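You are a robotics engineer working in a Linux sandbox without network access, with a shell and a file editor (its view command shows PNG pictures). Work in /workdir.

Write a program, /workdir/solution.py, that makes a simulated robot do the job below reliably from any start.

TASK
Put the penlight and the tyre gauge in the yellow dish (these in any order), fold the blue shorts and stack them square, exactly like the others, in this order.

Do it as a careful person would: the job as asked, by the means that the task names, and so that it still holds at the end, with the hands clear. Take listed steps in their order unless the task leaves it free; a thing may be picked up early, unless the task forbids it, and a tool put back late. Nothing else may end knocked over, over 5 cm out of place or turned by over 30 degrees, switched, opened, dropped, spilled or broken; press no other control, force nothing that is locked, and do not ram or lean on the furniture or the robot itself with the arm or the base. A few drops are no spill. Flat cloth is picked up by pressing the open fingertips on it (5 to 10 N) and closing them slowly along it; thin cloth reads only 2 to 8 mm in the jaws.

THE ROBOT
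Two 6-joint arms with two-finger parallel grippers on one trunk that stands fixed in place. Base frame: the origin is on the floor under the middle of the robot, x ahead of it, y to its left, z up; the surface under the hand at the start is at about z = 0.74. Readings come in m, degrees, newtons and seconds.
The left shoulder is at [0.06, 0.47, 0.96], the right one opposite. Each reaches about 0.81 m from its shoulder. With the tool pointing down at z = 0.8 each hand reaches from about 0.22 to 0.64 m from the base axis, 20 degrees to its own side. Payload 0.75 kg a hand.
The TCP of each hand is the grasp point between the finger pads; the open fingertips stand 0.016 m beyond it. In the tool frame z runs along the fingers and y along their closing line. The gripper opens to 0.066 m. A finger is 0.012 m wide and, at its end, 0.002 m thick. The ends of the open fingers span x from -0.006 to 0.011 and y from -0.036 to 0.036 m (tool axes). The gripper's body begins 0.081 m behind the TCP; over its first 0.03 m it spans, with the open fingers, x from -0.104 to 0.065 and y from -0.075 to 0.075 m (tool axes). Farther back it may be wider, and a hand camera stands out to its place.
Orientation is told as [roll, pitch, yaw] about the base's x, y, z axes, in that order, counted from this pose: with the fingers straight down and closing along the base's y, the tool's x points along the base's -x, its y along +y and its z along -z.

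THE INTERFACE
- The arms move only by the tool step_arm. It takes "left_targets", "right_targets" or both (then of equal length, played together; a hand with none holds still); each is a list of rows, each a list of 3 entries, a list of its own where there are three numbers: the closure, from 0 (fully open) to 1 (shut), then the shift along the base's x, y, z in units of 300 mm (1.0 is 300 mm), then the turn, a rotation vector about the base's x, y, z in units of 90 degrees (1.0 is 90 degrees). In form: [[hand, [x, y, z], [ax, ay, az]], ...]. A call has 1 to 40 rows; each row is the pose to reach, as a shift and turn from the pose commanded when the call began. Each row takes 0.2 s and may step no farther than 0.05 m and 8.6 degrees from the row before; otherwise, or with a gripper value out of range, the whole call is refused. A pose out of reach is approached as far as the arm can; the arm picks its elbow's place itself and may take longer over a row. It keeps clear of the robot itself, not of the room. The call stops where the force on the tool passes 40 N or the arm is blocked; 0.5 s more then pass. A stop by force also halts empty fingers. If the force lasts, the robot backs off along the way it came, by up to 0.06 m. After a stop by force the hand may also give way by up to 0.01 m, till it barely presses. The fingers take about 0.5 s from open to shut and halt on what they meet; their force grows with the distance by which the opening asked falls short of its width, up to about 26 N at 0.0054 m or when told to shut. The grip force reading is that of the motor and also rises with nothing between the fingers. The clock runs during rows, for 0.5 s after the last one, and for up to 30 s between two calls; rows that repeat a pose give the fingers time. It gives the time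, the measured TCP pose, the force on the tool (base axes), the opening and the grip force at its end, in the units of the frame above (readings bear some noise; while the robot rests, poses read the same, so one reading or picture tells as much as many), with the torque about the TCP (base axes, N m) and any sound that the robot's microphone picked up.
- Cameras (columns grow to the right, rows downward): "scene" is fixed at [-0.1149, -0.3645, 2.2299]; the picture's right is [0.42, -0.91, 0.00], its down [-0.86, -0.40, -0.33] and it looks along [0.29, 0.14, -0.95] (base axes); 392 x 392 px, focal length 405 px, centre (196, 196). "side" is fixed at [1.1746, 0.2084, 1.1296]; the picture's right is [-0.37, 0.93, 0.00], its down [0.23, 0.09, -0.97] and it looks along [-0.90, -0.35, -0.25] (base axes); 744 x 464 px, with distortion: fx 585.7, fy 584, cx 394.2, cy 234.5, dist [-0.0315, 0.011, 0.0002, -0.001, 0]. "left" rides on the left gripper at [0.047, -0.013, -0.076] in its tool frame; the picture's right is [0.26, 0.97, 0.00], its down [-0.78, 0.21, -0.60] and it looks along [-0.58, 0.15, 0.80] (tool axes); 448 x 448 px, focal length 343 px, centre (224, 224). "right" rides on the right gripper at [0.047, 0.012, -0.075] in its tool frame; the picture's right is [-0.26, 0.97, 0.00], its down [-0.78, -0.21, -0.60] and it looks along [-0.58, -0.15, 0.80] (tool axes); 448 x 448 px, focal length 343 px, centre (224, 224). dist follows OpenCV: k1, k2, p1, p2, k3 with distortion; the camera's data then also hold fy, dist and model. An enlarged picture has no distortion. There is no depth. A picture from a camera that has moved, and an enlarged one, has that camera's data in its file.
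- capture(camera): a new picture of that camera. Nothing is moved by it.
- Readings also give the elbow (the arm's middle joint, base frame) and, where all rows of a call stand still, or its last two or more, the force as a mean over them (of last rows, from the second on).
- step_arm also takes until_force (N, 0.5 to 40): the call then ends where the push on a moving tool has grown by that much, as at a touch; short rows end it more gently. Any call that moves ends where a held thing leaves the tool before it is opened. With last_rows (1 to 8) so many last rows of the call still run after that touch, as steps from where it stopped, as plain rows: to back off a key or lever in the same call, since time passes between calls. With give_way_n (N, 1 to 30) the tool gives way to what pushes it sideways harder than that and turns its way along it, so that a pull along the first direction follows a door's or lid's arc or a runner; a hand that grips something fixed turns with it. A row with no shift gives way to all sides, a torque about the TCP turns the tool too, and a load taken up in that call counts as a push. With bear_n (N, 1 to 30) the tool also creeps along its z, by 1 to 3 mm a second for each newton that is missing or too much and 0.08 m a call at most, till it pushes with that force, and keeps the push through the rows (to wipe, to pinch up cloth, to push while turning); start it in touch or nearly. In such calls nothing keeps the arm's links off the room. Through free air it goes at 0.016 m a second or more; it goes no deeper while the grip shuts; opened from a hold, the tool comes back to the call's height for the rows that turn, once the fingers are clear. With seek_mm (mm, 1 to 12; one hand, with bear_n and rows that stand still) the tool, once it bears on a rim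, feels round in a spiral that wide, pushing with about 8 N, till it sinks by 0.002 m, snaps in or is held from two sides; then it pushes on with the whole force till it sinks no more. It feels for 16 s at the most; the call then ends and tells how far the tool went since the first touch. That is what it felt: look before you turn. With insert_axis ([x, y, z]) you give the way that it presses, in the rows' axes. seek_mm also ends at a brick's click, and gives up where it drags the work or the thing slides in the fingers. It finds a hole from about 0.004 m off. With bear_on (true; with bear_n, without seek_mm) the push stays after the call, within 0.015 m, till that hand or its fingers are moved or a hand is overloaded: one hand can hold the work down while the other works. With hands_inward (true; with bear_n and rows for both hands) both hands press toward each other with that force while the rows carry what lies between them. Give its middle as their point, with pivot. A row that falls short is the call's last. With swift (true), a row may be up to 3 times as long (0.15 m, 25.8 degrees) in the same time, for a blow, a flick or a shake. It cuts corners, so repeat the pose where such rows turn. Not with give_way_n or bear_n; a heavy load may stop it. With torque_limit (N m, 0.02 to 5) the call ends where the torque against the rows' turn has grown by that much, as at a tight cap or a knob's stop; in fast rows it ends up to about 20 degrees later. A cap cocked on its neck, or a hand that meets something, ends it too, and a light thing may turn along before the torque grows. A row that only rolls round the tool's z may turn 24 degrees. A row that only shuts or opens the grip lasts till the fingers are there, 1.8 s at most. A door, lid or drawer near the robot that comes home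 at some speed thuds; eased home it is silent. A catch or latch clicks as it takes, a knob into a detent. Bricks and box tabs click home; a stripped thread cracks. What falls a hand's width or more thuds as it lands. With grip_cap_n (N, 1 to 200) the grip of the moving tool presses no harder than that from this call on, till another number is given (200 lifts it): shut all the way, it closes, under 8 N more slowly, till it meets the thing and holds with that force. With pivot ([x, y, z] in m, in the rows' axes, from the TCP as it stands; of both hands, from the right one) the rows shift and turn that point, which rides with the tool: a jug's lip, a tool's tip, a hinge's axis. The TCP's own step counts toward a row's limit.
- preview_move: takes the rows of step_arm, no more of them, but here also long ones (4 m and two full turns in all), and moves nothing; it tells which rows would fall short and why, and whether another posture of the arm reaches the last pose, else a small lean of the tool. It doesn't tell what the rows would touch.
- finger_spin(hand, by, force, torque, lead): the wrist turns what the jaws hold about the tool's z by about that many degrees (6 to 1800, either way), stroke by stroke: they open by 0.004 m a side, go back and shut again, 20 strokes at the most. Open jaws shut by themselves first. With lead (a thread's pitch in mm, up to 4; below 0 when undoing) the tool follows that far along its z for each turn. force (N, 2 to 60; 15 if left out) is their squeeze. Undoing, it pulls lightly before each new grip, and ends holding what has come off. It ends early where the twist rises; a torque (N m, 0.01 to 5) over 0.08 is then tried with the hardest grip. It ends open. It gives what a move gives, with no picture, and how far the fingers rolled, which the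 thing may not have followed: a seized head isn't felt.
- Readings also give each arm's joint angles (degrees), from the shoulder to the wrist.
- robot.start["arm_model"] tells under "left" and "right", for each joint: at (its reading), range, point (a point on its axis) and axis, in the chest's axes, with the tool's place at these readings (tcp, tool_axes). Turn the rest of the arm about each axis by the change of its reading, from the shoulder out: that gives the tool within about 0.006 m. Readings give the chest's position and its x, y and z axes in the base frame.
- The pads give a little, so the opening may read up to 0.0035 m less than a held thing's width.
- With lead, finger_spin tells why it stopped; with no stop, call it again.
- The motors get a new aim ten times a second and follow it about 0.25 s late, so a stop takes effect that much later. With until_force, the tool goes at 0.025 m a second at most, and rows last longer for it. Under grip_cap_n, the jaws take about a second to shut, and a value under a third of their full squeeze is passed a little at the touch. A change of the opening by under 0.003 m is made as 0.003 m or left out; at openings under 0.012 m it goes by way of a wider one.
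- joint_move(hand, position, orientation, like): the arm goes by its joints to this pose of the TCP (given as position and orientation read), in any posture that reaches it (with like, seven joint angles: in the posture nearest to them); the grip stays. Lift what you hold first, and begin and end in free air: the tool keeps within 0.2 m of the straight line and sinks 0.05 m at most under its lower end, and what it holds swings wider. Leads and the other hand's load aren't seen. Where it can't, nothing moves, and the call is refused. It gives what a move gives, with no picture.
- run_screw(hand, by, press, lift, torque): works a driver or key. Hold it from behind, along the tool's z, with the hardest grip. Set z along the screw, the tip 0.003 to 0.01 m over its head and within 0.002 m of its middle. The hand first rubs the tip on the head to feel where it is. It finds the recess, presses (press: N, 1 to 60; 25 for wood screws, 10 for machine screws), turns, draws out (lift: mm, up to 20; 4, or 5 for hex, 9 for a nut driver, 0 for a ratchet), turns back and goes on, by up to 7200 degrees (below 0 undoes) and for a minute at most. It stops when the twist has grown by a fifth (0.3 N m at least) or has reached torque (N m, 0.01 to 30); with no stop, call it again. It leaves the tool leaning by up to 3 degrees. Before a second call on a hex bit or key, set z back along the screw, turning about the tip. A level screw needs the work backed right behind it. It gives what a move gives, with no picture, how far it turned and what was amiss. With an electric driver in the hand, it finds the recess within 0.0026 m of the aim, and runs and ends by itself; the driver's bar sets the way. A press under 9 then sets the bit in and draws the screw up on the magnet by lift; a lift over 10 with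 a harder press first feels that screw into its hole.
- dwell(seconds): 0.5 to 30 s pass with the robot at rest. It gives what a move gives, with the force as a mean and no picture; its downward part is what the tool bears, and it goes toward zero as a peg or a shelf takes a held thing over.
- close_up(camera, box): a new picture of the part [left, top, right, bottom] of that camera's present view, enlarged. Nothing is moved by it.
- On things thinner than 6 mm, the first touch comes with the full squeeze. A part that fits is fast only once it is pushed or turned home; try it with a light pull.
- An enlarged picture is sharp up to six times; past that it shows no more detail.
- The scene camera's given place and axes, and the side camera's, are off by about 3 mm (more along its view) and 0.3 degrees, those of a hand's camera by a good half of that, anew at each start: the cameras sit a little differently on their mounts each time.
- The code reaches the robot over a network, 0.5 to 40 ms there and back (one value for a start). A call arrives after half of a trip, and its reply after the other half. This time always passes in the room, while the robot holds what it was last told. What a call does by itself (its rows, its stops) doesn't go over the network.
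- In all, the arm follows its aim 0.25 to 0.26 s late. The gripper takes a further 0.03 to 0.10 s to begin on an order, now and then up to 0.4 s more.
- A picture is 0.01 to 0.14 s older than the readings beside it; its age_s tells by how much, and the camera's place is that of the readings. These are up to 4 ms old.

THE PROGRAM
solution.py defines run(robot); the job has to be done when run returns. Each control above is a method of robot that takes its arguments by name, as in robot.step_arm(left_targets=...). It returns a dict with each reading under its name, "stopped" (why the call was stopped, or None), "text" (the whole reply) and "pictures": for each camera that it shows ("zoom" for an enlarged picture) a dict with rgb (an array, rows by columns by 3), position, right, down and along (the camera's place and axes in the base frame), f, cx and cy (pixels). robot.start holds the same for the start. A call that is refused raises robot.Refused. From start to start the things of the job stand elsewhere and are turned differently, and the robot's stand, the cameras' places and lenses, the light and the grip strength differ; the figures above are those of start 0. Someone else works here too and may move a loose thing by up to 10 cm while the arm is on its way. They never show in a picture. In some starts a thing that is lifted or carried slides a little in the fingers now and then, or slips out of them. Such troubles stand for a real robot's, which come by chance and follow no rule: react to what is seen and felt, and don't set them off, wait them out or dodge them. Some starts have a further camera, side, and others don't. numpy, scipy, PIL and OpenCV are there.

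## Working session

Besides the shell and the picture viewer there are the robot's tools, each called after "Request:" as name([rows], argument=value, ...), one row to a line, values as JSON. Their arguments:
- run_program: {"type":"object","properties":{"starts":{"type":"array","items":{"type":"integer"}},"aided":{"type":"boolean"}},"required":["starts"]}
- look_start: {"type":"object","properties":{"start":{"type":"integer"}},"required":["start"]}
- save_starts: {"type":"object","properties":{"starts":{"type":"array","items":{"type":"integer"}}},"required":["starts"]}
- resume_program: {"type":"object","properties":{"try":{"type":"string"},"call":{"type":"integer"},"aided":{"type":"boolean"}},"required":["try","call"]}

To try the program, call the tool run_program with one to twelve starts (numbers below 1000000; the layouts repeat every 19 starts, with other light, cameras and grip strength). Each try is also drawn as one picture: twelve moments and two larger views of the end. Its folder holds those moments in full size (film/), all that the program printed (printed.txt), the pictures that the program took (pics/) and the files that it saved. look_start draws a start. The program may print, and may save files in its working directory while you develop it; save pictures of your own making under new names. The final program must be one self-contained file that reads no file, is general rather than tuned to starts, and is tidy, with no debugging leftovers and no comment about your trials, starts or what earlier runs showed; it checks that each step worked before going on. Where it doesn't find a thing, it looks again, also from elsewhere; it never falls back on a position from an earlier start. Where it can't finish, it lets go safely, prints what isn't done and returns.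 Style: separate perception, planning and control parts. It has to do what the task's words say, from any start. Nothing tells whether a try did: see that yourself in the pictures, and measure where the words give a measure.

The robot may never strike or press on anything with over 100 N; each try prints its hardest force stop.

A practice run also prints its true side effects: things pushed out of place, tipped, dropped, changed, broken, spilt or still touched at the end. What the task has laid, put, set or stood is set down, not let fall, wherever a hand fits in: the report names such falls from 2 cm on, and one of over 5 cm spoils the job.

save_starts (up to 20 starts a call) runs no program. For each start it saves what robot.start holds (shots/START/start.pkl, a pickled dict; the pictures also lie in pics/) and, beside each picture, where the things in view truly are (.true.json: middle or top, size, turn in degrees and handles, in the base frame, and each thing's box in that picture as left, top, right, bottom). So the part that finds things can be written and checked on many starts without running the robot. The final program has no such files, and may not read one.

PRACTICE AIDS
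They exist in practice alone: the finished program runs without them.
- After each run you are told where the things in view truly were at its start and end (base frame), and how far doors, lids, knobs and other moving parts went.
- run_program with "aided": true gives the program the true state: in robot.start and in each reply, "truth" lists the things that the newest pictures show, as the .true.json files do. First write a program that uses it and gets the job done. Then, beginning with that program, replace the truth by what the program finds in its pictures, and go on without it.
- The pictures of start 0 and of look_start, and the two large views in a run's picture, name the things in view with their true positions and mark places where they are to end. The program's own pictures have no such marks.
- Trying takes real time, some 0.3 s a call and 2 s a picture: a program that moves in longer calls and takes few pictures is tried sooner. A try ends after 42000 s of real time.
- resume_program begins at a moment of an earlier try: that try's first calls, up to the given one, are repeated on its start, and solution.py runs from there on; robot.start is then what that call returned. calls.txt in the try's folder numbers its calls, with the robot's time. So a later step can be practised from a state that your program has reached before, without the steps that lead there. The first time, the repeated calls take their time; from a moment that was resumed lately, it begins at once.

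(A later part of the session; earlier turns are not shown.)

```bash
cd /workdir; cat src/c_control.py src/d_things.py
```

```text
# ----------------------------------------------------------------------------
# Control
# ----------------------------------------------------------------------------

ROW_STEP, ROW_TURN = 0.048, 8.0
SHUT = 1.0


def closure_for(opening):
    return float(np.clip(1 - opening / FULL_OPENING, 0, 1))


class Arms:
    """Moves the arms through absolute poses and keeps track of what they were told."""

    def __init__(self, robot):
        self.robot = robot
        self.readings = robot.start if "left_position" in robot.start else robot.dwell(seconds=0.5)
        self.aim = {hand: Goal(self.position(hand), self.axes(hand), closure_for(self.opening(hand))) for hand in HANDS}

    def position(self, hand):
        return np.array(self.readings[hand + "_position"])

    def axes(self, hand):
        return Rotation.from_euler("xyz", self.readings[hand + "_orientation"], degrees=True).as_matrix() @ DOWN

    def force(self, hand):
        return np.array(self.readings[hand + "_contact_force"])

    def opening(self, hand):
        return self.readings[hand + "_opening"]

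    def grip_force(self, hand):
        return self.readings[hand + "_grip_force"]

    def error(self, hand):
        return self.position(hand) - self.aim[hand].position

    def move(self, *waypoints, step=ROW_STEP, hold=0, **options):
        """Goes through waypoints, each a Goal per hand. Tells whether the last was reached."""
        hands = [hand for hand in HANDS if any(hand in waypoint for waypoint in waypoints)]
        rows = [{hand: self.aim[hand] for hand in hands}]
        for waypoint in waypoints:
            rows += self._rows_between(rows[-1], waypoint, step)
        rows = rows[1:] + rows[-1:] * hold
        return all(self._play(rows[first:first + 40], options) for first in range(0, len(rows), 40))

    @staticmethod
    def _rows_between(start, waypoint, step):
        end = {hand: Goal(*(old if new is None else new for old, new in zip(goal, waypoint.get(hand, Goal()))))
               for hand, goal in start.items()}
        count = int(np.ceil(max(max(np.linalg.norm(end[hand].position - goal.position) / step,
                                    angle_between(end[hand].axes, goal.axes) / ROW_TURN, 1) for hand, goal in start.items())))
        return [{hand: blend(goal, end[hand], share)._replace(closure=goal.closure + share * (end[hand].closure - goal.closure))
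                 for hand, goal in start.items()} for share in np.arange(1, count + 1) / count]

    def _play(self, rows, options):
        targets = {}
        for hand in rows[0]:
            origin = self.aim[hand]
            targets[hand + "_targets"] = [
                [float(np.clip(row[hand].closure, 0, 1)), ((row[hand].position - origin.position) / 0.3).tolist(),
                 (Rotation.from_matrix(row[hand].axes @ origin.axes.T).as_rotvec() / (np.pi / 2)).tolist()]
                for row in rows]
        self.readings = self.robot.step_arm(**targets, **options)
        reached = not self.readings["stopped"] and "out of reach" not in self.readings["text"]
        for hand, goal in rows[-1].items():
            self.aim[hand] = goal if reached else Goal(self.position(hand), self.axes(hand), goal.closure)
        return reached

    def orient(self, positions, options):
        """Picks orientations for some hands that keep them clear of each other and of a hand that holds still."""
        still = {hand: self.aim[hand] for hand in HANDS if hand not in options}
        return choose_orientations({**positions, **{hand: aim.position for hand, aim in still.items()}},
                                   {**options, **{hand: (aim.axes[None], np.zeros(1)) for hand, aim in still.items()}})

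    def carry(self, *places, **options):
        """Goes through places, each a (position, yaw[, lean]) per hand, leaning the tool as the reach demands."""
        waypoints = []
        for place in places:
            before = waypoints[-1] if waypoints else self.aim
            positions = {hand: np.array(wish[0], float) for hand, wish in place.items()}
            axes = self.orient(positions, {
                hand: carry_options(hand, positions[hand], *wish[1:], before=before[hand]) for hand, wish in place.items()})
            waypoints.append({hand: Goal(positions[hand], axes[hand]) for hand in place})
        return self.move(*waypoints, **options)

    def travel(self, goals):
        """Takes hands to poses by way of free air."""
        if all(distance(self.aim[hand].position, goal.position) < 0.07
               and angle_between(self.aim[hand].axes, goal.axes) < 60 for hand, goal in goals.items()):
            return self.move(goals)
        return self.move(*free_ways(self.aim, goals))

    def shift(self, offsets, closure=None, **options):
        return self.move({hand: Goal(self.aim[hand].position + offset, None, closure)
                          for hand, offset in offsets.items()}, **options)

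    def settle(self, positions, tolerance=0.004):
        """Brings the hands to positions as they are read, against the joints' friction."""
        for _ in range(3):
            offsets = {hand: position - self.position(hand) for hand, position in positions.items()}
            if max(map(np.linalg.norm, offsets.values())) < tolerance or not self.shift(offsets):
                break

    def set_closure(self, hands, *closures, **options):
        return self.move(*({hand: Goal(closure=closure) for hand in hands} for closure in closures), **options)

    def withdraw(self, hands, height=0.07):
        """Draws the hands back along their fingers."""
        return self.shift({hand: -height * self.aim[hand].axes[:, 2] + 0.02 * UP for hand in hands})

    def park(self, hands=HANDS):
        """Swings empty hands out of the scene camera's view of the table."""
        places = {hand: SHOULDER[hand] + (0.05, 0.26 * SIDE[hand], 0.04) for hand in hands}
        goals = {hand: Goal(place, tool_axes(45.0 * SIDE[hand])) for hand, place in places.items()
                 if distance(self.aim[hand].position, place) > 0.03}
        if goals:
            self.travel(goals)


Pinch = namedtuple("Pinch", "point line opening freedom", defaults=(0.045, 40))


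class Hands:
    """Takes hold of things and of cloth, and lets them go."""

    PRESS = 9.0
    GRIP = 28.0

    def __init__(self, arms):
        self.arms = arms
        self.yaw_offset = {}

    def hover(self, pinches, later_turn=0.0, height=0.04, setback=0.0):
        """Brings the fingers over the points, closing along the lines."""
        arms = self.arms
        axes = arms.orient({hand: pinch.point + FINGERTIP * UP for hand, pinch in pinches.items()}, {
            hand: pinch_options(hand, pinch.point, pinch.line, pinch.freedom, later_turn) for hand, pinch in pinches.items()})
        goals = {}
        for hand, pinch in pinches.items():
            self.yaw_offset[hand] = wrapped(yaw_of(axes[hand]) - pinch.line)
            position = pinch.point + height * UP + axes[hand] @ (setback, 0, -FINGERTIP)
            goals[hand] = Goal(position, axes[hand], None if pinch.opening is None else closure_for(pinch.opening))
        return arms.travel(goals)

    def fingertips(self, hand):
        return self.arms.position(hand) + FINGERTIP * self.arms.axes(hand)[:, 2]

    def tool_place(self, hand, point):
        """Where the tool stands when its fingertips are at a point."""
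        return point - FINGERTIP * self.arms.axes(hand)[:, 2]

    def lower(self, hand, point, clear=0.035):
        """Takes the fingertips to a point from straight above, or until they touch; tells how far above it they end."""
        arms, place = self.arms, self.tool_place(hand, point)
        arms.settle({hand: place + clear * UP}, 0.003)
        arms.move({hand: Goal(at(arms.aim[hand].position + place - arms.position(hand), place[2]))}, step=0.012)
        for _ in range(3):
            offset = place - arms.position(hand)
            if offset[2] > -0.002 or arms.force(hand)[2] > 6 or not arms.shift({hand: np.clip(offset, -0.004, 0.004)}):
                break
        if arms.force(hand)[2] > 6:
            arms.move({hand: Goal(at(arms.aim[hand].position, arms.position(hand)[2] + 0.001))})
        return arms.position(hand)[2] - place[2]

    def shut(self, hands):
        if not self.arms.set_closure(hands, SHUT, grip_cap_n=self.GRIP):
            self.arms.set_closure(hands, SHUT)

    def let_go(self, hand, margin=0.008):
        """Opens just enough to free a thing and rises off it."""
        self.arms.set_closure([hand], closure_for(self.arms.opening(hand) + margin))
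        self.arms.withdraw([hand])

    def press(self, points):
        """Presses the fingertips on the cloth."""
        arms = self.arms
        stiffness = {hand: np.interp(distance(point, SHOULDER[hand]), [0.35, 0.5, 0.7], [1800, 1200, 550])
                     for hand, point in points.items()}
        aim = {hand: self.tool_place(hand, point) - arms.error(hand) * [0.7, 0.7, 0] - self.PRESS / stiffness[hand] * UP
               for hand, point in points.items()}
        arms.move({hand: Goal(aim[hand] + 0.018 * UP) for hand in aim}, {hand: Goal(aim[hand]) for hand in aim}, step=0.02)
        for _ in range(3):
            missing = {hand: self.PRESS + 1 - arms.force(hand)[2] for hand in aim}
            if max(missing.values()) < 4:
                break
            arms.shift({hand: -np.clip(missing[hand] / stiffness[hand], 0, 0.015) * UP for hand in aim})

    def pinch(self, points):
        """Gathers cloth under the hovering fingers and tells whether every hand holds some."""
        self.press(points)
        self.shut(points)
        self.arms.move({hand: Goal(self.tool_place(hand, point) + 0.025 * UP) for hand, point in points.items()}, step=0.02)
        self.tighten(points)
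        return all(map(self.holds_cloth, points))

    def holds_cloth(self, hand):
        return 0.001 < self.arms.opening(hand) < 0.025

    def holds_thing(self, hand):
        return 0.012 < self.arms.opening(hand) < 0.036

    def tighten(self, hands):
        weak = [hand for hand in hands if self.holds_cloth(hand) and self.arms.grip_force(hand) < 15]
        if weak:
            self.arms.set_closure(weak, 0.95, SHUT)

    def span(self):
        return float(np.linalg.norm(self.arms.position("left") - self.arms.position("right")))

    def stretch(self, longest, pull=7.5):
        """Moves the hands apart until the cloth is taut, and gives the span."""
        arms = self.arms
        while self.span() < longest:
            apart = unit(arms.position("left") - arms.position("right"))
            if (arms.force("right") - arms.force("left")) @ apart / 2 > pull:
                break
            if not arms.shift({hand: 0.012 * SIDE[hand] * apart for hand in HANDS}):
                break
        return self.span()

    def release(self, hands, opening=0.045):
        self.arms.set_closure(hands, closure_for(opening))
        self.arms.withdraw(hands, 0.06)


# ----------------------------------------------------------------------------
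# The job: finding things, and the rigid ones
# ----------------------------------------------------------------------------

class Workplace:
    """The robot at the table, and where things were last seen."""

    def __init__(self, robot):
        self.arms = Arms(robot)
        self.hands = Hands(self.arms)
        self.arms.park()
        self.cameras = Cameras(robot, self.arms)
        self.survey = self.cameras.overview()
        self.top, self.warmth = table_patch(self.survey)
        corners = self.survey.points[self.top]
        self.table = Table(near=np.percentile(corners[:, 0], 0.2) + 0.005, left=np.percentile(corners[:, 1], 99.8))
        self.last_seen = {}
        self.tray = None

    def on_table(self, view):
        return self.survey.sample(self.top, view.behind(self.survey.z))

    def look_for(self, name):
        """Finds a small thing, first where it was last and then all over the table."""
        patch = largest_patch(self.survey.coloured(LOOKS[name].colour) & self.top)
        hint = self.last_seen.get(name, self.survey.points[patch].mean(axis=0) if patch.any() else None)
        tiles = [(self.table.near + x, self.table.left - y) for x in (0.2, 0.55) for y in (0.3, 0.7, 1.1)]
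        looks = [(self.look_from_above, hint, 0.16), (self.look_by_hand, hint, 0.2)] if hint is not None else []
        looks += [(look, tile, 0.3) for look in (self.look_from_above, self.look_by_hand) for tile in tiles]
        for look, centre, half in looks:
            box = look(name, centre, half)
            if box:
                self.last_seen[name] = box.frame.origin
                return box
        raise Setback(f"the {name} is not to be seen")

    def look_from_above(self, name, centre, half):
        self.arms.park()
        view = self.cameras.top_view(centre, half, TABLE + LOOKS[name].height)
        return find_thing(view, name, self.on_table(view))

    def look_by_hand(self, name, centre, half):
        hand = "left" if centre[1] > 0 else "right"
        position = at((np.clip(centre[0], 0.28, 0.42), centre[1]), TABLE + 0.12 + half)
        self.arms.park([other for other in HANDS if other != hand])
        self.arms.travel({hand: Goal(position, tool_axes(0.0, 18.0, 180.0), 0.0)})
        view = self.cameras.hand_view(hand, centre, half, TABLE + LOOKS[name].height, half / 150)
        return find_thing(view, name, self.on_table(view))

    def look_at_tray(self):
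        self.arms.park()
        for _ in range(2):
            view = self.cameras.overview()
            grey = view.grown(self.top & view.seen & (view.warmth() < 0.6 * self.warmth), -0.04)
            grey = largest_patch(grey & (view.points[..., 1] > self.table.left - 0.6))
            if grey.any():
                view = self.cameras.top_view(view.points[grey].mean(axis=0), 0.27, TABLE + TRAY_HEIGHT)
                box = find_tray(view, self.warmth, self.on_table(view), self.tray)
                if box:
                    self.tray = box
                    return box
        raise Setback("the tray is not to be seen")


class Tidier:
    """Puts the small things in the dish and shifts the tray."""

    CARRY_HEIGHT = TABLE + 0.045

    def __init__(self, workplace):
        self.workplace = workplace
        self.arms, self.hands, self.cameras = workplace.arms, workplace.hands, workplace.cameras

    def put_in_dish(self, name, other):
        """Works on until the thing is seen in the dish; the left hand passes on what the right cannot reach."""
        for _ in range(8):
            thing, dish, neighbour = map(self.workplace.look_for, (name, "dish", other))
            if lies_in(thing, dish):
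                return
            hand = picking_hand(thing)
            if self.pick_up(hand, name, thing.frame):
                relay = relay_place(self.workplace.table, self.workplace.tray, neighbour)
                if hand == "left":
                    self.set_down(hand, relay)
                else:
                    self.lay_in(dish, place_in_dish(dish, neighbour), relay)
            self.workplace.last_seen[name] = self.arms.position(hand)[:2]
        raise Setback(f"the {name} does not get into the dish")

    def pick_up(self, hand, name, frame):
        for _ in range(3):
            self.hands.hover({hand: Pinch(at(frame.origin, TABLE), frame.angle + 90, 0.052, 45)}, height=0.06, setback=0.025)
            seen = find_thing(self.cameras.hand_view(hand, frame.origin, 0.16, TABLE + LOOKS[name].height), name)
            if seen is None:
                return False
            moved = distance(seen.frame.origin, frame.origin) > 0.022 or abs(wrapped(seen.frame.angle - frame.angle, 180)) > 12
            frame = seen.frame
            if not moved:
                break
        if not moved and self.hands.lower(hand, at(frame.origin, TABLE)) < 0.012:
            self.hands.shut([hand])
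            if self.hands.holds_thing(hand):
                self.arms.shift({hand: 0.05 * UP}, step=0.025)
                if self.hands.holds_thing(hand):
                    return True
        self.hands.let_go(hand)
        return False

    def carry(self, hand, frame):
        """Carries the held thing low over the table to a place, and tells whether it is still held."""
        arms = self.arms
        point = at(frame.origin, self.CARRY_HEIGHT)
        axes = arms.orient({hand: point}, {hand:
                                         pinch_options(hand, point, frame.angle + 90, 0, tilt=tilt_of(arms.axes(hand)))})[hand]
        goal = Goal(point - FINGERTIP * axes[:, 2], axes)
        points = way_past(self.workplace.tray, arms.aim[hand].position, goal.position)
        poses = poses_along(hand, arms.aim[hand], goal, points, goal.position[2] + 0.005)
        if arms.move(*({hand: pose} for pose in poses)) and self.hands.holds_thing(hand):
            return True
        if self.hands.holds_thing(hand):
            self.hands.lower(hand, at(arms.position(hand), TABLE + 0.004))
        self.hands.let_go(hand)
        return False

    def set_down(self, hand, frame):
        if self.carry(hand, frame):
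            self.hands.lower(hand, at(frame.origin, TABLE + 0.003))
            self.hands.let_go(hand, 0.025)

    def lay_in(self, dish, offset, relay):
        """Lays the held thing in the dish, or back on the table if the dish has gone."""
        for _ in range(3):
            if not self.carry("right", Frame(dish.frame.world(offset), dish.frame.angle)):
                return
            view = self.cameras.hand_view("right", dish.frame.origin, 0.15, TABLE + LOOKS["dish"].height, 0.0015, True)
            frame = refind_dish(view, dish)
            if frame is None:
                break
            along, across = dish.frame.local(frame.origin)
            if abs(along) < 0.045 and abs(across) < 0.02:
                self.hands.lower("right", at(dish.frame.world(offset + (0, across)), TABLE + 0.009))
                return self.hands.let_go("right")
            dish = dish._replace(frame=frame)
        self.set_down("right", relay)

    def slide_tray(self, goal):
        """Slides the tray to a place by its left wall."""
        for _ in range(3):
            tray = self.workplace.look_at_tray()
            if distance(tray.frame.origin, goal) < 0.025:
                return
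            wall = at(tray.frame.world((0, tray.width / 2)), TABLE + TRAY_HEIGHT - 0.018)
            self.hands.hover({"left": Pinch(wall, tray.frame.angle + 90, 0.036, 0)}, height=0.06)
            if self.hands.lower("left", wall) < 0.01:
                self.hands.shut(["left"])
                if self.arms.opening("left") > 0.0008:
                    self.arms.shift({"left": at(goal - tray.frame.origin, 0.003)}, step=0.025)
            self.hands.let_go("left", 0.025)
        raise Setback("the tray does not slide to its place")
```

```bash
cd /workdir; cat src/d_tshorts.py; cat dev/e14.py dev/dbg.py dev/wrap.py dev/mk.sh dev/stages.py
```

```text
# ----------------------------------------------------------------------------
# The job: the shorts
# ----------------------------------------------------------------------------

class Folder:
    """Shakes the shorts out, folds them twice and stacks them."""

    def __init__(self, workplace):
        self.workplace = workplace
        self.arms, self.hands, self.cameras = workplace.arms, workplace.hands, workplace.cameras
        self.near = max(workplace.table.near + 0.025, 0.26)
        self.look_at_pile()

    # Looking

    def look_at_pile(self):
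        self.arms.park()
        view = self.cameras.overview()
        dish = self.workplace.last_seen["dish"]
        patch = largest_patch(view.coloured("blue") & self.workplace.top & (view.points[..., 1] < dish[1] + 0.3))
        if view.area(patch) < 0.02:
            raise Setback("the pile is not to be seen")
        self.pile_view = view = self.cameras.top_view(view.points[patch].mean(axis=0), 0.27, PILE_TOP)
        self.pile_mask = largest_patch(view.coloured("blue") & self.workplace.on_table(view))
        face = view.top_face(self.pile_mask, PILE_TOP - TABLE - 0.01)
        self.pile, _ = fit_garment(view, face, FOLDED, (-20, 0, 20))
        self.pile_edge = self.pile.world(FOLDED)[:, 1].max()

    def cloth_in(self, view):
        """The shorts in a scene view, and the pile's silhouette, against which they do not show."""
        pile = self.pile_view.sample(self.pile_view.grown(self.pile_mask, 0.004), view.behind(self.pile_view.z))
        return largest_patch(view.coloured("blue") & ~pile & self.workplace.on_table(view)), pile

    def middle(self):
        """The middle of the free table between pile and tray."""
        tray = self.workplace.tray
        corners = tray.frame.world(rectangle(tray.length, tray.width))
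        return (self.pile_edge + corners[:, 1].min()) / 2

    # Shaking out

    def pinch_tip(self, hand, tip, z, inset, line, freedom):
        """Pinches a corner of the cloth, placed more exactly by the hand's own camera."""
        self.hands.hover({hand: Pinch(at(tip.point + inset * tip.inward, z), line, 0.045, freedom)}, height=0.05)
        seen = tip_near(self.cameras.hand_view(hand, tip.point, 0.07, z + 0.005), tip.point)
        if seen and self.hands.pinch({hand: at(seen.point + inset * tip.inward, z)}):
            return True
        self.hands.release([hand])
        return False

    def take_corner_from_tray(self):
        for _ in range(4):
            tray = self.workplace.look_at_tray()
            view = self.cameras.top_view(tray.frame.origin, 0.2, TABLE + 0.012, 0.0012)
            cloth = largest_patch(view.coloured("blue"))
            tips = cloth_tips(view, cloth, view.seen, 0.014)
            if tips:
                tip = max(tips, key=lambda tip: tray.frame.local(tip.point) @ (-0.35, 1))
                tip = tip._replace(inward=unit(view.points[cloth].mean(axis=0) - tip.point))
                if self.pinch_tip("left", tip, TABLE + 0.007, 0.026, tray.frame.angle + 90, 10):
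                    return
        raise Setback("the shorts do not come out of the tray")

    def trail_from_corner(self, twist):
        """Lets the shorts hang from the left hand and draws them sideways onto the table."""
        x = max(0.34, self.workplace.table.near + 0.05)
        start = SHOULDER["left"][1] - np.sqrt(0.63 ** 2 - (x - SHOULDER["left"][0]) ** 2)
        end = leftmost_reach(x + 0.13, 0.685) + 0.08

        def place(position, lean):
            return {"left": (position, bearing("left", position) + twist, (lean, bearing("left", position)))}

        self.arms.carry(place((x, start, TABLE + 0.63), 85), hold=3)
        self.arms.carry(place((x, start + 0.02, TABLE + 0.53), 60), place((x + 0.01, end, TABLE + 0.285), 0))

    def second_corner(self):
        """The waistband's other end, where it lies free beyond the trailing cloth, or None."""
        hand = self.arms.position("left")
        view = self.cameras.top_view(hand[:2] + (0.08, -0.08), 0.18, TABLE + 0.01, 0.0015)
        tips = [tip for tip in cloth_tips(view, view.coloured("blue"), view.warmth() > 0.4 * self.workplace.warmth)
                if 0.285 < np.linalg.norm(at(tip.point, view.z) - hand) < 0.345 and tip.point[0] > hand[0] + 0.04
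                and distance(tip.point, SHOULDER["right"]) < 0.73]
        return max(tips, key=lambda tip: tip.sharpness, default=None)

    def spread_waistband(self):
        """From a hold on one end of the waistband to a taut hold on both."""
        arms, hands = self.arms, self.hands
        arms.carry({"left": (at(arms.position("left"), TABLE + 0.36), yaw_of(arms.aim["left"].axes))})
        hands.tighten(["left"])
        arms.carry({"left": ((0.5, 0.25, TABLE + 0.65), -25, (60, -25))})
        for twist in (15, 60, -40, -100, 15, 160, 35, -20):
            if not hands.holds_cloth("left"):
                break
            self.trail_from_corner(twist)
            tip = self.second_corner()
            if tip and self.pinch_tip("right", tip, TABLE + 0.004, 0.017, heading(tip.inward) - 35, 40):
                if self.hang_by_waist():
                    return
                arms.set_closure(["right"], closure_for(0.045))
            arms.park(["right"])
        raise Setback("the waistband is not found")

    def hang_by_waist(self):
        """Lifts both pinches, and tells whether they are a waistband's width apart."""
        self.arms.carry({hand: ((0.46, 0.14 * SIDE[hand], TABLE + 0.56), -20 * SIDE[hand]) for hand in HANDS})
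        span = self.hands.stretch(0.38)
        self.cameras.picture("scene")
        return 0.29 < span < 0.37 and all(map(self.hands.holds_cloth, HANDS))

    def lay_flat(self, shorter):
        """Lays the shorts down with their waist at the table's edge; gives where the hands let go, and the extent."""
        frame = Frame(np.array([self.near, np.clip(self.pile_edge + 0.07, -0.05, 0.0)]), 0.0)
        extent = min(0.37, farthest_reach(frame.origin[1]) + 0.04 - self.near) - shorter
        self.arms.carry(*two_handed(frame, self.hands.span() / 2, pleated_lay(extent), {"left": -20, "right": 20}))
        ends = {hand: self.hands.fingertips(hand)[:2] for hand in HANDS}
        self.hands.release(HANDS)
        self.arms.park()
        return ends, extent

    def take_waist_again(self, ends):
        points = {hand: at(ends[hand] + (0.012, -0.005 * SIDE[hand]), TABLE + 0.005) for hand in HANDS}
        self.hands.hover({hand: Pinch(points[hand], 90 - 20 * SIDE[hand], 0.045, 25) for hand in HANDS}, height=0.05)
        for hand in HANDS:
            self.cameras.picture(hand)
        return self.hands.pinch(points) and self.hang_by_waist()

    # Folding lengthwise

    def hems_from_above(self, guess):
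        view = self.cameras.top_view(guess.origin - (0.1, 0), 0.33, TABLE + 0.005)
        return inner_hem_corners(view, self.cloth_in(view)[0], guess)

    def take_waist_middle(self, waist):
        point = at(waist.origin, TABLE + 0.004)
        for _ in range(2):
            self.hands.hover({"left": Pinch(point, waist.angle + 90, 0.045, 15)}, -90, height=0.05)
            view = self.cameras.hand_view("left", point, 0.08, TABLE + 0.008)
            ahead = direction(waist.angle)
            edge = 0.04 - run_end(view, view.coloured("blue"), point[:2] + 0.04 * ahead, -ahead, 0.08)
            if abs(edge + 0.016) < 0.02:
                point = point + at((edge + 0.016) * ahead, 0)
            if self.hands.pinch({"left": point}):
                return True
            self.hands.release(["left"])
        return False

    def take_hems(self, corners):
        """Pinches the inner corners of both legs together, first closing the gap between them."""
        arms, hands = self.arms, self.hands
        for _ in range(5):
            middle = corners.mean(axis=0)
            skew = np.clip(np.degrees(np.arctan2(corners[1, 0] - corners[0, 0], 0.06)), -30, 30)
            point = at(middle - (0.018, 0), TABLE + 0.004)
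            if distance(point, SHOULDER["right"]) > FAR_REACH:
                return False
            hands.hover({"right": Pinch(point, 90 + skew, FULL_OPENING, 35)}, -90, height=0.05)
            view = self.cameras.hand_view("right", middle, 0.1, TABLE + 0.005)
            seen = inner_hem_corners(view, view.coloured("blue"), Frame(middle, 0.0))
            corners = corners if seen is None else seen
            if distance(corners.mean(axis=0), middle) > 0.025:
                continue
            gap = corners[0, 1] - corners[1, 1]
            point = at(corners.mean(axis=0) - (0.018, 0), TABLE + 0.004)
            if gap > 0.022:
                hands.press({"right": point})
                arms.set_closure(["right"], closure_for(max(FULL_OPENING + 0.008 - gap, 0.025)))
                arms.settle({"right": hands.tool_place("right", point) + 0.04 * UP}, 0.02)
                corners = corners.mean(axis=0) + [(0, 0.004), (0, -0.004)]
            elif hands.pinch({"right": point}):
                lean = (30, bearing("right", point) + 20)
                return arms.carry({"right": (at(point, TABLE + 0.045), yaw_of(arms.aim["right"].axes), lean)})
            else:
                hands.release(["right"])
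        return False

    def take_centre_line(self):
        """From a hold on the waistband's ends to a hold on its middle and on the legs' inner corners."""
        for shorter in (0.0, 0.025, 0.01, 0.04):
            ends, extent = self.lay_flat(shorter)
            waist = Frame((ends["left"] + ends["right"]) / 2, heading(ends["left"] - ends["right"]) - 90)
            corners = self.hems_from_above(Frame(waist.world((extent - 0.02, 0)), 0.0))
            if corners is not None and self.take_hems(corners) and self.take_waist_middle(waist):
                return
            self.hands.release(HANDS)
            if not self.take_waist_again(ends):
                break
        raise Setback("the shorts do not lie flat")

    def halve(self):
        """Lifts the shorts by their centre line and lays them down doubled, across the table."""
        arms, hands = self.arms, self.hands
        self.cameras.picture("scene")
        yaws = {hand: wrapped(yaw_of(arms.aim[hand].axes) - 90) for hand in HANDS}
        line = self.near + 0.025
        y = np.clip(self.middle(), -0.07, leftmost_reach(line + 0.235, 0.7) + 0.05)
        centre = np.array([max(0.45, line + 0.15), y])
        arms.carry(*(two_handed(Frame(centre, angle), half, [(0, height, 0)], yaws)[0]
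                     for angle, half, height in ((65, 0.16, 0.26), (35, 0.18, 0.32), (0, 0.19, 0.35))))
        span = hands.stretch(0.45)
        self.cameras.picture("scene")
        arms.carry(*two_handed(Frame(np.array([line, y]), 0.0), span / 2,
                               [(0.33, 0.33, 0), (0.30, 0.26, 0), (0.04, 0.06, 10), (0, 0.028, 10)], yaws))
        hands.release(HANDS)
        arms.park()
        return np.array([line + 0.12, y])

    # Folding across

    def look_at_halved(self, centre):
        view = self.cameras.top_view(centre, 0.33, TABLE + 0.01)
        cloth, pile = self.cloth_in(view)
        frame, misfit = fit_garment(view, cloth, HALVED, (-90,), pile)
        return view, cloth, frame, misfit

    def fold_across(self, centre):
        """Lifts the halved shorts by both ends of the cross fold and lays them down beside the pile."""
        arms, hands = self.arms, self.hands
        view, cloth, strip, misfit = self.look_at_halved(centre)
        if misfit > 0.012:
            raise Setback("the shorts are not halved neatly")
        across = left_of(direction(strip.angle))
        waist = 0.1 - run_end(view, cloth, strip.world((0.1, 0.1)), -direction(strip.angle), 0.15)
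        inside = strip.world((waist + FOLDED[1, 0] - 0.004, 0.13))
        points = {hand: inside - SIDE[hand] * across * (run_end(view, cloth, inside, -SIDE[hand] * across, 0.18) - 0.021)
                  for hand in HANDS}
        hands.hover({hand: Pinch(at(points[hand], TABLE + 0.007), strip.angle, 0.056, 60) for hand in HANDS}, -90, height=0.05)
        for hand in HANDS:
            self.cameras.picture(hand)
        if not hands.pinch({hand: at(points[hand], TABLE + 0.007) for hand in HANDS}):
            raise Setback("the cross fold is not caught")
        yaws = {hand: yaw_of(arms.aim[hand].axes) - strip.angle - 180 for hand in HANDS}
        half = distance(*points.values()) / 2
        lay = self.pack_place()
        middle = (points["left"] + points["right"]) / 2
        arms.carry(*(two_handed(Frame(middle + (ahead, 0), angle), half, [(0, height, 0)], yaws)[0]
                     for ahead, angle, height in ((0, 90, 0.2), (0.015, 75, 0.31), (0.045, 45, 0.32), (0.09, 0, 0.32))))
        half = hands.stretch(0.28) / 2
        arms.carry(*two_handed(lay, half, [(0.32, 0.30, 0), (0.30, 0.25, 0), (0.05, 0.06, 10), (0, 0.032, 10)], yaws))
        return lay, half, yaws

    def pack_place(self):
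        y = np.clip(self.pile_edge + 0.2, -0.06, 0.08)
        return Frame(np.array([min(max(self.pile.origin[0], self.near + 0.04), farthest_reach(abs(y) - 0.12, 0.775) - 0.32), y]), 0.0)

    # Stacking

    def tow(self, lay, half, yaws):
        """Slides the pack into line with both hands, then drags it onto the pile by its right corner."""
        arms = self.arms
        inset = 0.012
        held = np.array([inset, -2 * half - inset])
        start, path = plan_tow(self.pile, held, lay)
        arms.carry(*two_handed(Frame(start.world((inset, -half - inset)), start.angle), half, [(0, 0.032, 10)], yaws), step=0.025)
        self.hands.release(["left"])
        arms.park(["left"])
        self.cameras.top_view(start.world((0.13, -0.13)), 0.3, TABLE + 0.012)
        grip, places = start.world(held), []
        for count, point in enumerate(path, 1):
            trail, _ = towed(grip, start.angle + TRAIL_HEADING, path[:count])
            height = PILE_TOP + (0.035 if count == len(path) else 0.06)
            places.append({"right": (at(point, height), yaws["right"] + trail - TRAIL_HEADING)})
        arms.settle({"right": at(arms.position("right"), PILE_TOP + 0.05)}, 0.012)
        arms.carry(*places, step=0.03)
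        self.hands.release(["right"])
        arms.park()
        self.cameras.top_view(self.pile.world((0.13, -0.13)), 0.27, PILE_TOP)
spy_on('tip_near','inner_hem_corners','fit_garment','plan_tow')
def main(r):
    w=Workplace(r); t=Tidier(w); log('TABLE',w.table,w.warmth); home=w.look_at_tray()
    t.put_in_dish('penlight','tyre gauge'); t.put_in_dish('tyre gauge','penlight')
    goal=tray_aside(w.table,w.look_at_tray())
    if goal is not None: t.slide_tray(goal)
    f=Folder(w); log('STAGE corner'); f.take_corner_from_tray(); f.spread_waistband(); log('STAGE hung')
    f.take_centre_line(); log('STAGE line'); c=f.halve(); log('STAGE halved')
    x=f.fold_across(c); log('STAGE packed',x); f.tow(*x); log('STAGE towed',f.pile)
    if 'side' in r.start['pictures']: w.cameras.picture('side')

import time,pickle
np.set_printoptions(precision=3,suppress=True,linewidth=200)
LOG=open('log.txt','w',buffering=1); T0=time.time()
def log(*a): print(*a,file=LOG)
class Spy:
    "robot wrapper that keeps the truth"
    def __init__(s,r): s._r=r; s.start=r.start; s.Refused=r.Refused; s.truth={}; s.keep(r.start); s.n=0; s.last=None
    def keep(s,r):
        for t in sorted(r.get('truth') or [],key=lambda t:t.get('centre',[0,0,0])[2]): s.truth[t['name']]=t
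    def __getattr__(s,n):
        def f(**k):
            r=getattr(s._r,n)(**k); s.n+=1
            if n in('capture','close_up'):
                s.keep(r); t=next((t for t in r.get('truth') or [] if t['name']=='blue shorts'),None)
                log(f'#{s.n} {n} {k.get("camera")}',*(('cloth',np.array(t['own_corners']).round(3).tolist(),'neck',t['neck'],'open',t['lies_open'],'top',t['top_z']) if t and k.get('camera') in('scene',) and t['own_corners']!=s.last else ())); s.last=t['own_corners'] if t and k.get('camera')=='scene' else s.last
            return r
        return f
    def cloth(s):
        t=s.truth['blue shorts']; return (*np.array(t['own_corners']),np.array(t['neck']))
_play=Arms._play
def play(s,rows,options):
    import sys
    ok=_play(s,rows,options); f=sys._getframe(1); names=[]
    while f and len(names)<2:
        if f.f_code.co_name not in('<genexpr>','move','shift','carry','set_closure','play','travel','settle'): names.append(f.f_code.co_name)
        f=f.f_back
    o=f"#{s.robot.n} [{s.readings['clock']:.1f} rt{time.time()-T0:.0f}] {'<'.join(names)}"
    for h in rows[0]: o+=f" | {h[0]} {s.position(h)} e{np.round((s.position(h)-rows[-1][h].position)*1000).astype(int)} F{np.round(s.force(h)).astype(int)} o{s.opening(h)} g{s.grip_force(h):.0f} y{yaw_of(s.axes(h)):.0f} t{np.degrees(np.arccos(min(1,-s.axes(h)[2,2]))):.0f}"
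    log(o)
    for l in s.readings['text'].split('\n'):
        if not l.startswith(('clock','left_','right_','chest','left joints','right joints','stops so far')): log('    >>',l.replace('out of reach, approached as far as the arm can','OOR')[:130])
    return ok
Arms._play=play
def cover(p,P,r=0.04):
    v=TopView(p,P,r,P[2]); return v.coloured('blue')[np.linalg.norm(v.points-P[:2],axis=-1)<r].mean()

def _show(v):
    if isinstance(v,Box): return f'Box({_show(v.frame)} {v.length:.3f}x{v.width:.3f})'
    if isinstance(v,Frame): return f'F({np.asarray(v.origin)} {v.angle:.1f})'
    if isinstance(v,tuple): return '('+', '.join(map(_show,v))+')'
    if isinstance(v,float): return f'{v:.3f}'
    if isinstance(v,np.ndarray) and v.size>12: return 'arr'
    if isinstance(v,np.ndarray): return str(v.round(3).tolist())
    return str(v)
def spy_on(*names):
    for n in names:
        def w(*a,_f=globals()[n],_n=n,**k):
            v=_f(*a,**k); log('   =',_n,*[x for x in a if isinstance(x,str)],_show(v)); return v
        globals()[n]=w
spy_on('find_thing','refind_dish','find_tray')

def run(robot):
    import traceback
    try: main(Spy(robot))
    except Exception as e:
        log(traceback.format_exc()); print('ERR',repr(e)[:100])
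#!/bin/bash
cd /workdir; cat src/a_geometry.py src/a_plans.py src/b_*.py src/c_control.py src/d_*.py dev/dbg.py dev/ids.py dev/$1 dev/wrap.py > solution.py; python3 -m py_compile solution.py
# stages.py RUN size stage... : top views of the scene zooms that belong to given stages, one row per start
exec(open('/workdir/dev/lib.py').read())
def pics_of(d):
    "(call number, camera, file) for each picture that the program took"
    L=open(d+'/log.txt').read().split('\n'); fs=[f for f in sorted(glob.glob(d+'/pics/*.png')) if not os.path.basename(f).startswith('000')]
    out=[]; stage='start'; last=''
    for i,l in enumerate(L):
        if l.startswith('STAGE'): stage=l.split()[1]
        m=re.match(r'#(\d+) (capture|close_up) (\w+)',l)
        if m: out.append(dict(n=int(m[1]),cam='zoom' if m[2]=='close_up' else m[3],stage=stage,file=fs[len(out)],after=last,next=L[i+1],line=l))
        m=re.match(r'#\d+ \[[^\]]*\] (\S+)',l)
        if m: last=m[1]
    return out
def runs(r): return [d for x in r.split(',') for d in sorted(glob.glob(f'/workdir/runs/{x}' if 'start' in x else f'/workdir/runs/{x}*'))]
def zoom_view(p,half=None,z=TABLE+0.005,cell=0.002):
    c=p['position']+(lambda d:d*(z-p['position'][2])/d[2])(p['along']+(p['rgb'].shape[1]/2-p['cx'])/p['f']*p['right']+(p['rgb'].shape[0]/2-p['cy'])/p['f']*p['down'])
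    return TopView(p,c[:2],half or 0.33,z,cell)
if __name__=='__main__':
    S=int(sys.argv[2]); ncol=int(sys.argv[3]); ims=[]
    for d in runs(sys.argv[1]):
        P=pics_of(d); row=[]
        for spec in sys.argv[4:]:
            st,cam,k=spec.split(':'); sel=[q for q in P if q['stage']==st and q['cam']==cam]
            try: q=sel[int(k)]
            except IndexError: row.append(np.zeros((S,S,3),np.uint8)); continue
            p=pic(q['file']); t=f"{d.split('start')[1]} {st} #{q['n']}"
            if cam=='zoom': row.append(show(zoom_view(p),txt=t,size=S))
            else:
                i=cv2.resize(p['rgb'],(S,S),interpolation=cv2.INTER_AREA); i=np.clip(i*(245/max(np.percentile(i,98),120)),0,255).astype(np.uint8); cv2.putText(i,t,(2,12),0,0.42,(255,0,0),1); row.append(i)
        if any(r.any() for r in row): ims+=row
    save(grid(ims,ncol),'a')
```

View /workdir/start0/pics/000_scene.png

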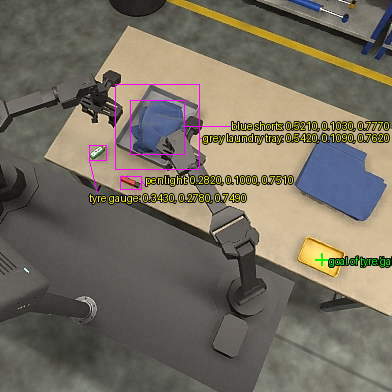

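```bash
cd /workdir; cat dev/lib.py | head -60; cat start0/pics/000_scene.true.json 2>/dev/null | head -c 3000; ls shots | head; cat shots/0/pics/000_scene.true.json | head -c 3500
```

```text
import sys,glob,os,json,re; sys.path.insert(0,'/workdir/dev')
from util import load,truth,grid,save,pic
for _f in ['a_geometry','a_plans']+sorted(os.path.basename(x)[:-3] for x in glob.glob('/workdir/src/b_*.py')): exec(open(f'/workdir/src/{_f}.py').read())
np.set_printoptions(precision=3,suppress=True,linewidth=200)
def show(v,mask=None,pts=(),lines=(),txt='',size=None):
    "top view drawn with +x up, +y left"
    im=np.clip(v.rgb*(240/max(np.percentile(v.rgb,98),100)),0,255).astype(np.uint8)*v.seen[...,None].astype(np.uint8)
    if mask is not None: im[mask^ndimage.binary_erosion(mask)]=(255,255,0)
    im=np.ascontiguousarray(im.transpose(1,0,2)[::-1,::-1]); n=len(im); k=(size or n)/n
    if size: im=cv2.resize(im,(size,size),interpolation=cv2.INTER_AREA if k<1 else cv2.INTER_LINEAR)
    px=lambda p:tuple(int(round(k*(n-0.5-c))) for c in v.pixels(p)[::-1])
    C=[(255,0,0),(0,255,0),(255,0,255),(0,255,255),(255,128,0),(255,255,255)]
    for j,p in enumerate(pts):
        if p is not None:
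            for q in np.atleast_2d(p): cv2.circle(im,px(q),3,C[j%6],1)
    for j,l in enumerate(lines): cv2.polylines(im,[np.array([px(p) for p in l])],True,C[j%6],1)
    cv2.putText(im,txt,(2,12),0,0.42,(255,0,0),1); return im
0
1
10
11
12
13
14
15
16
17
{"time_s": 0.0, "things": [{"name": "penlight", "centre": [0.282, 0.1, 0.751], "size": [0.08, 0.025, 0.022], "yaw": -90.0, "tilt": 0, "foot_top_z": [0.74, 0.762], "box": [120, 176, 141, 189]}, {"name": "yellow dish inside", "top": [0.32, -0.67, 0.744], "size": [0.134, 0.084], "yaw": -90.0}, {"name": "tyre gauge", "centre": [0.343, 0.278, 0.749], "size": [0.077, 0.026, 0.018], "yaw": -22.0, "tilt": 0, "foot_top_z": [0.74, 0.758], "box": [89, 145, 106, 160]}, {"name": "blue shorts", "centre": [0.521, 0.103, 0.777], "corners": [[0.416, 0.16, 0.745], [0.444, 0.012, 0.777], [0.669, 0.062, 0.746], [0.646, 0.181, 0.747]], "top_z": 0.859, "own_corners": [[0.509, 0.058, 0.745], [0.639, 0.064, 0.745], [0.64, 0.168, 0.75], [0.493, 0.197, 0.746]], "lies_open": 0.18, "neck": [0.597, 0.122, 0.745], "box": [130, 100, 184, 154]}, {"name": "grey laundry tray", "centre": [0.542, 0.109, 0.762], "size": [0.3, 0.23, 0.045], "yaw": -1.0, "tilt": 0, "foot_top_z": [0.74, 0.785], "box": [115, 84, 199, 169]}]}
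```

```bash
cd /workdir; python3 dev/stages.py 022 250 6 hung:zoom:-1 halved:zoom:0 packed:zoom:0 
```

```text
(no output)
```

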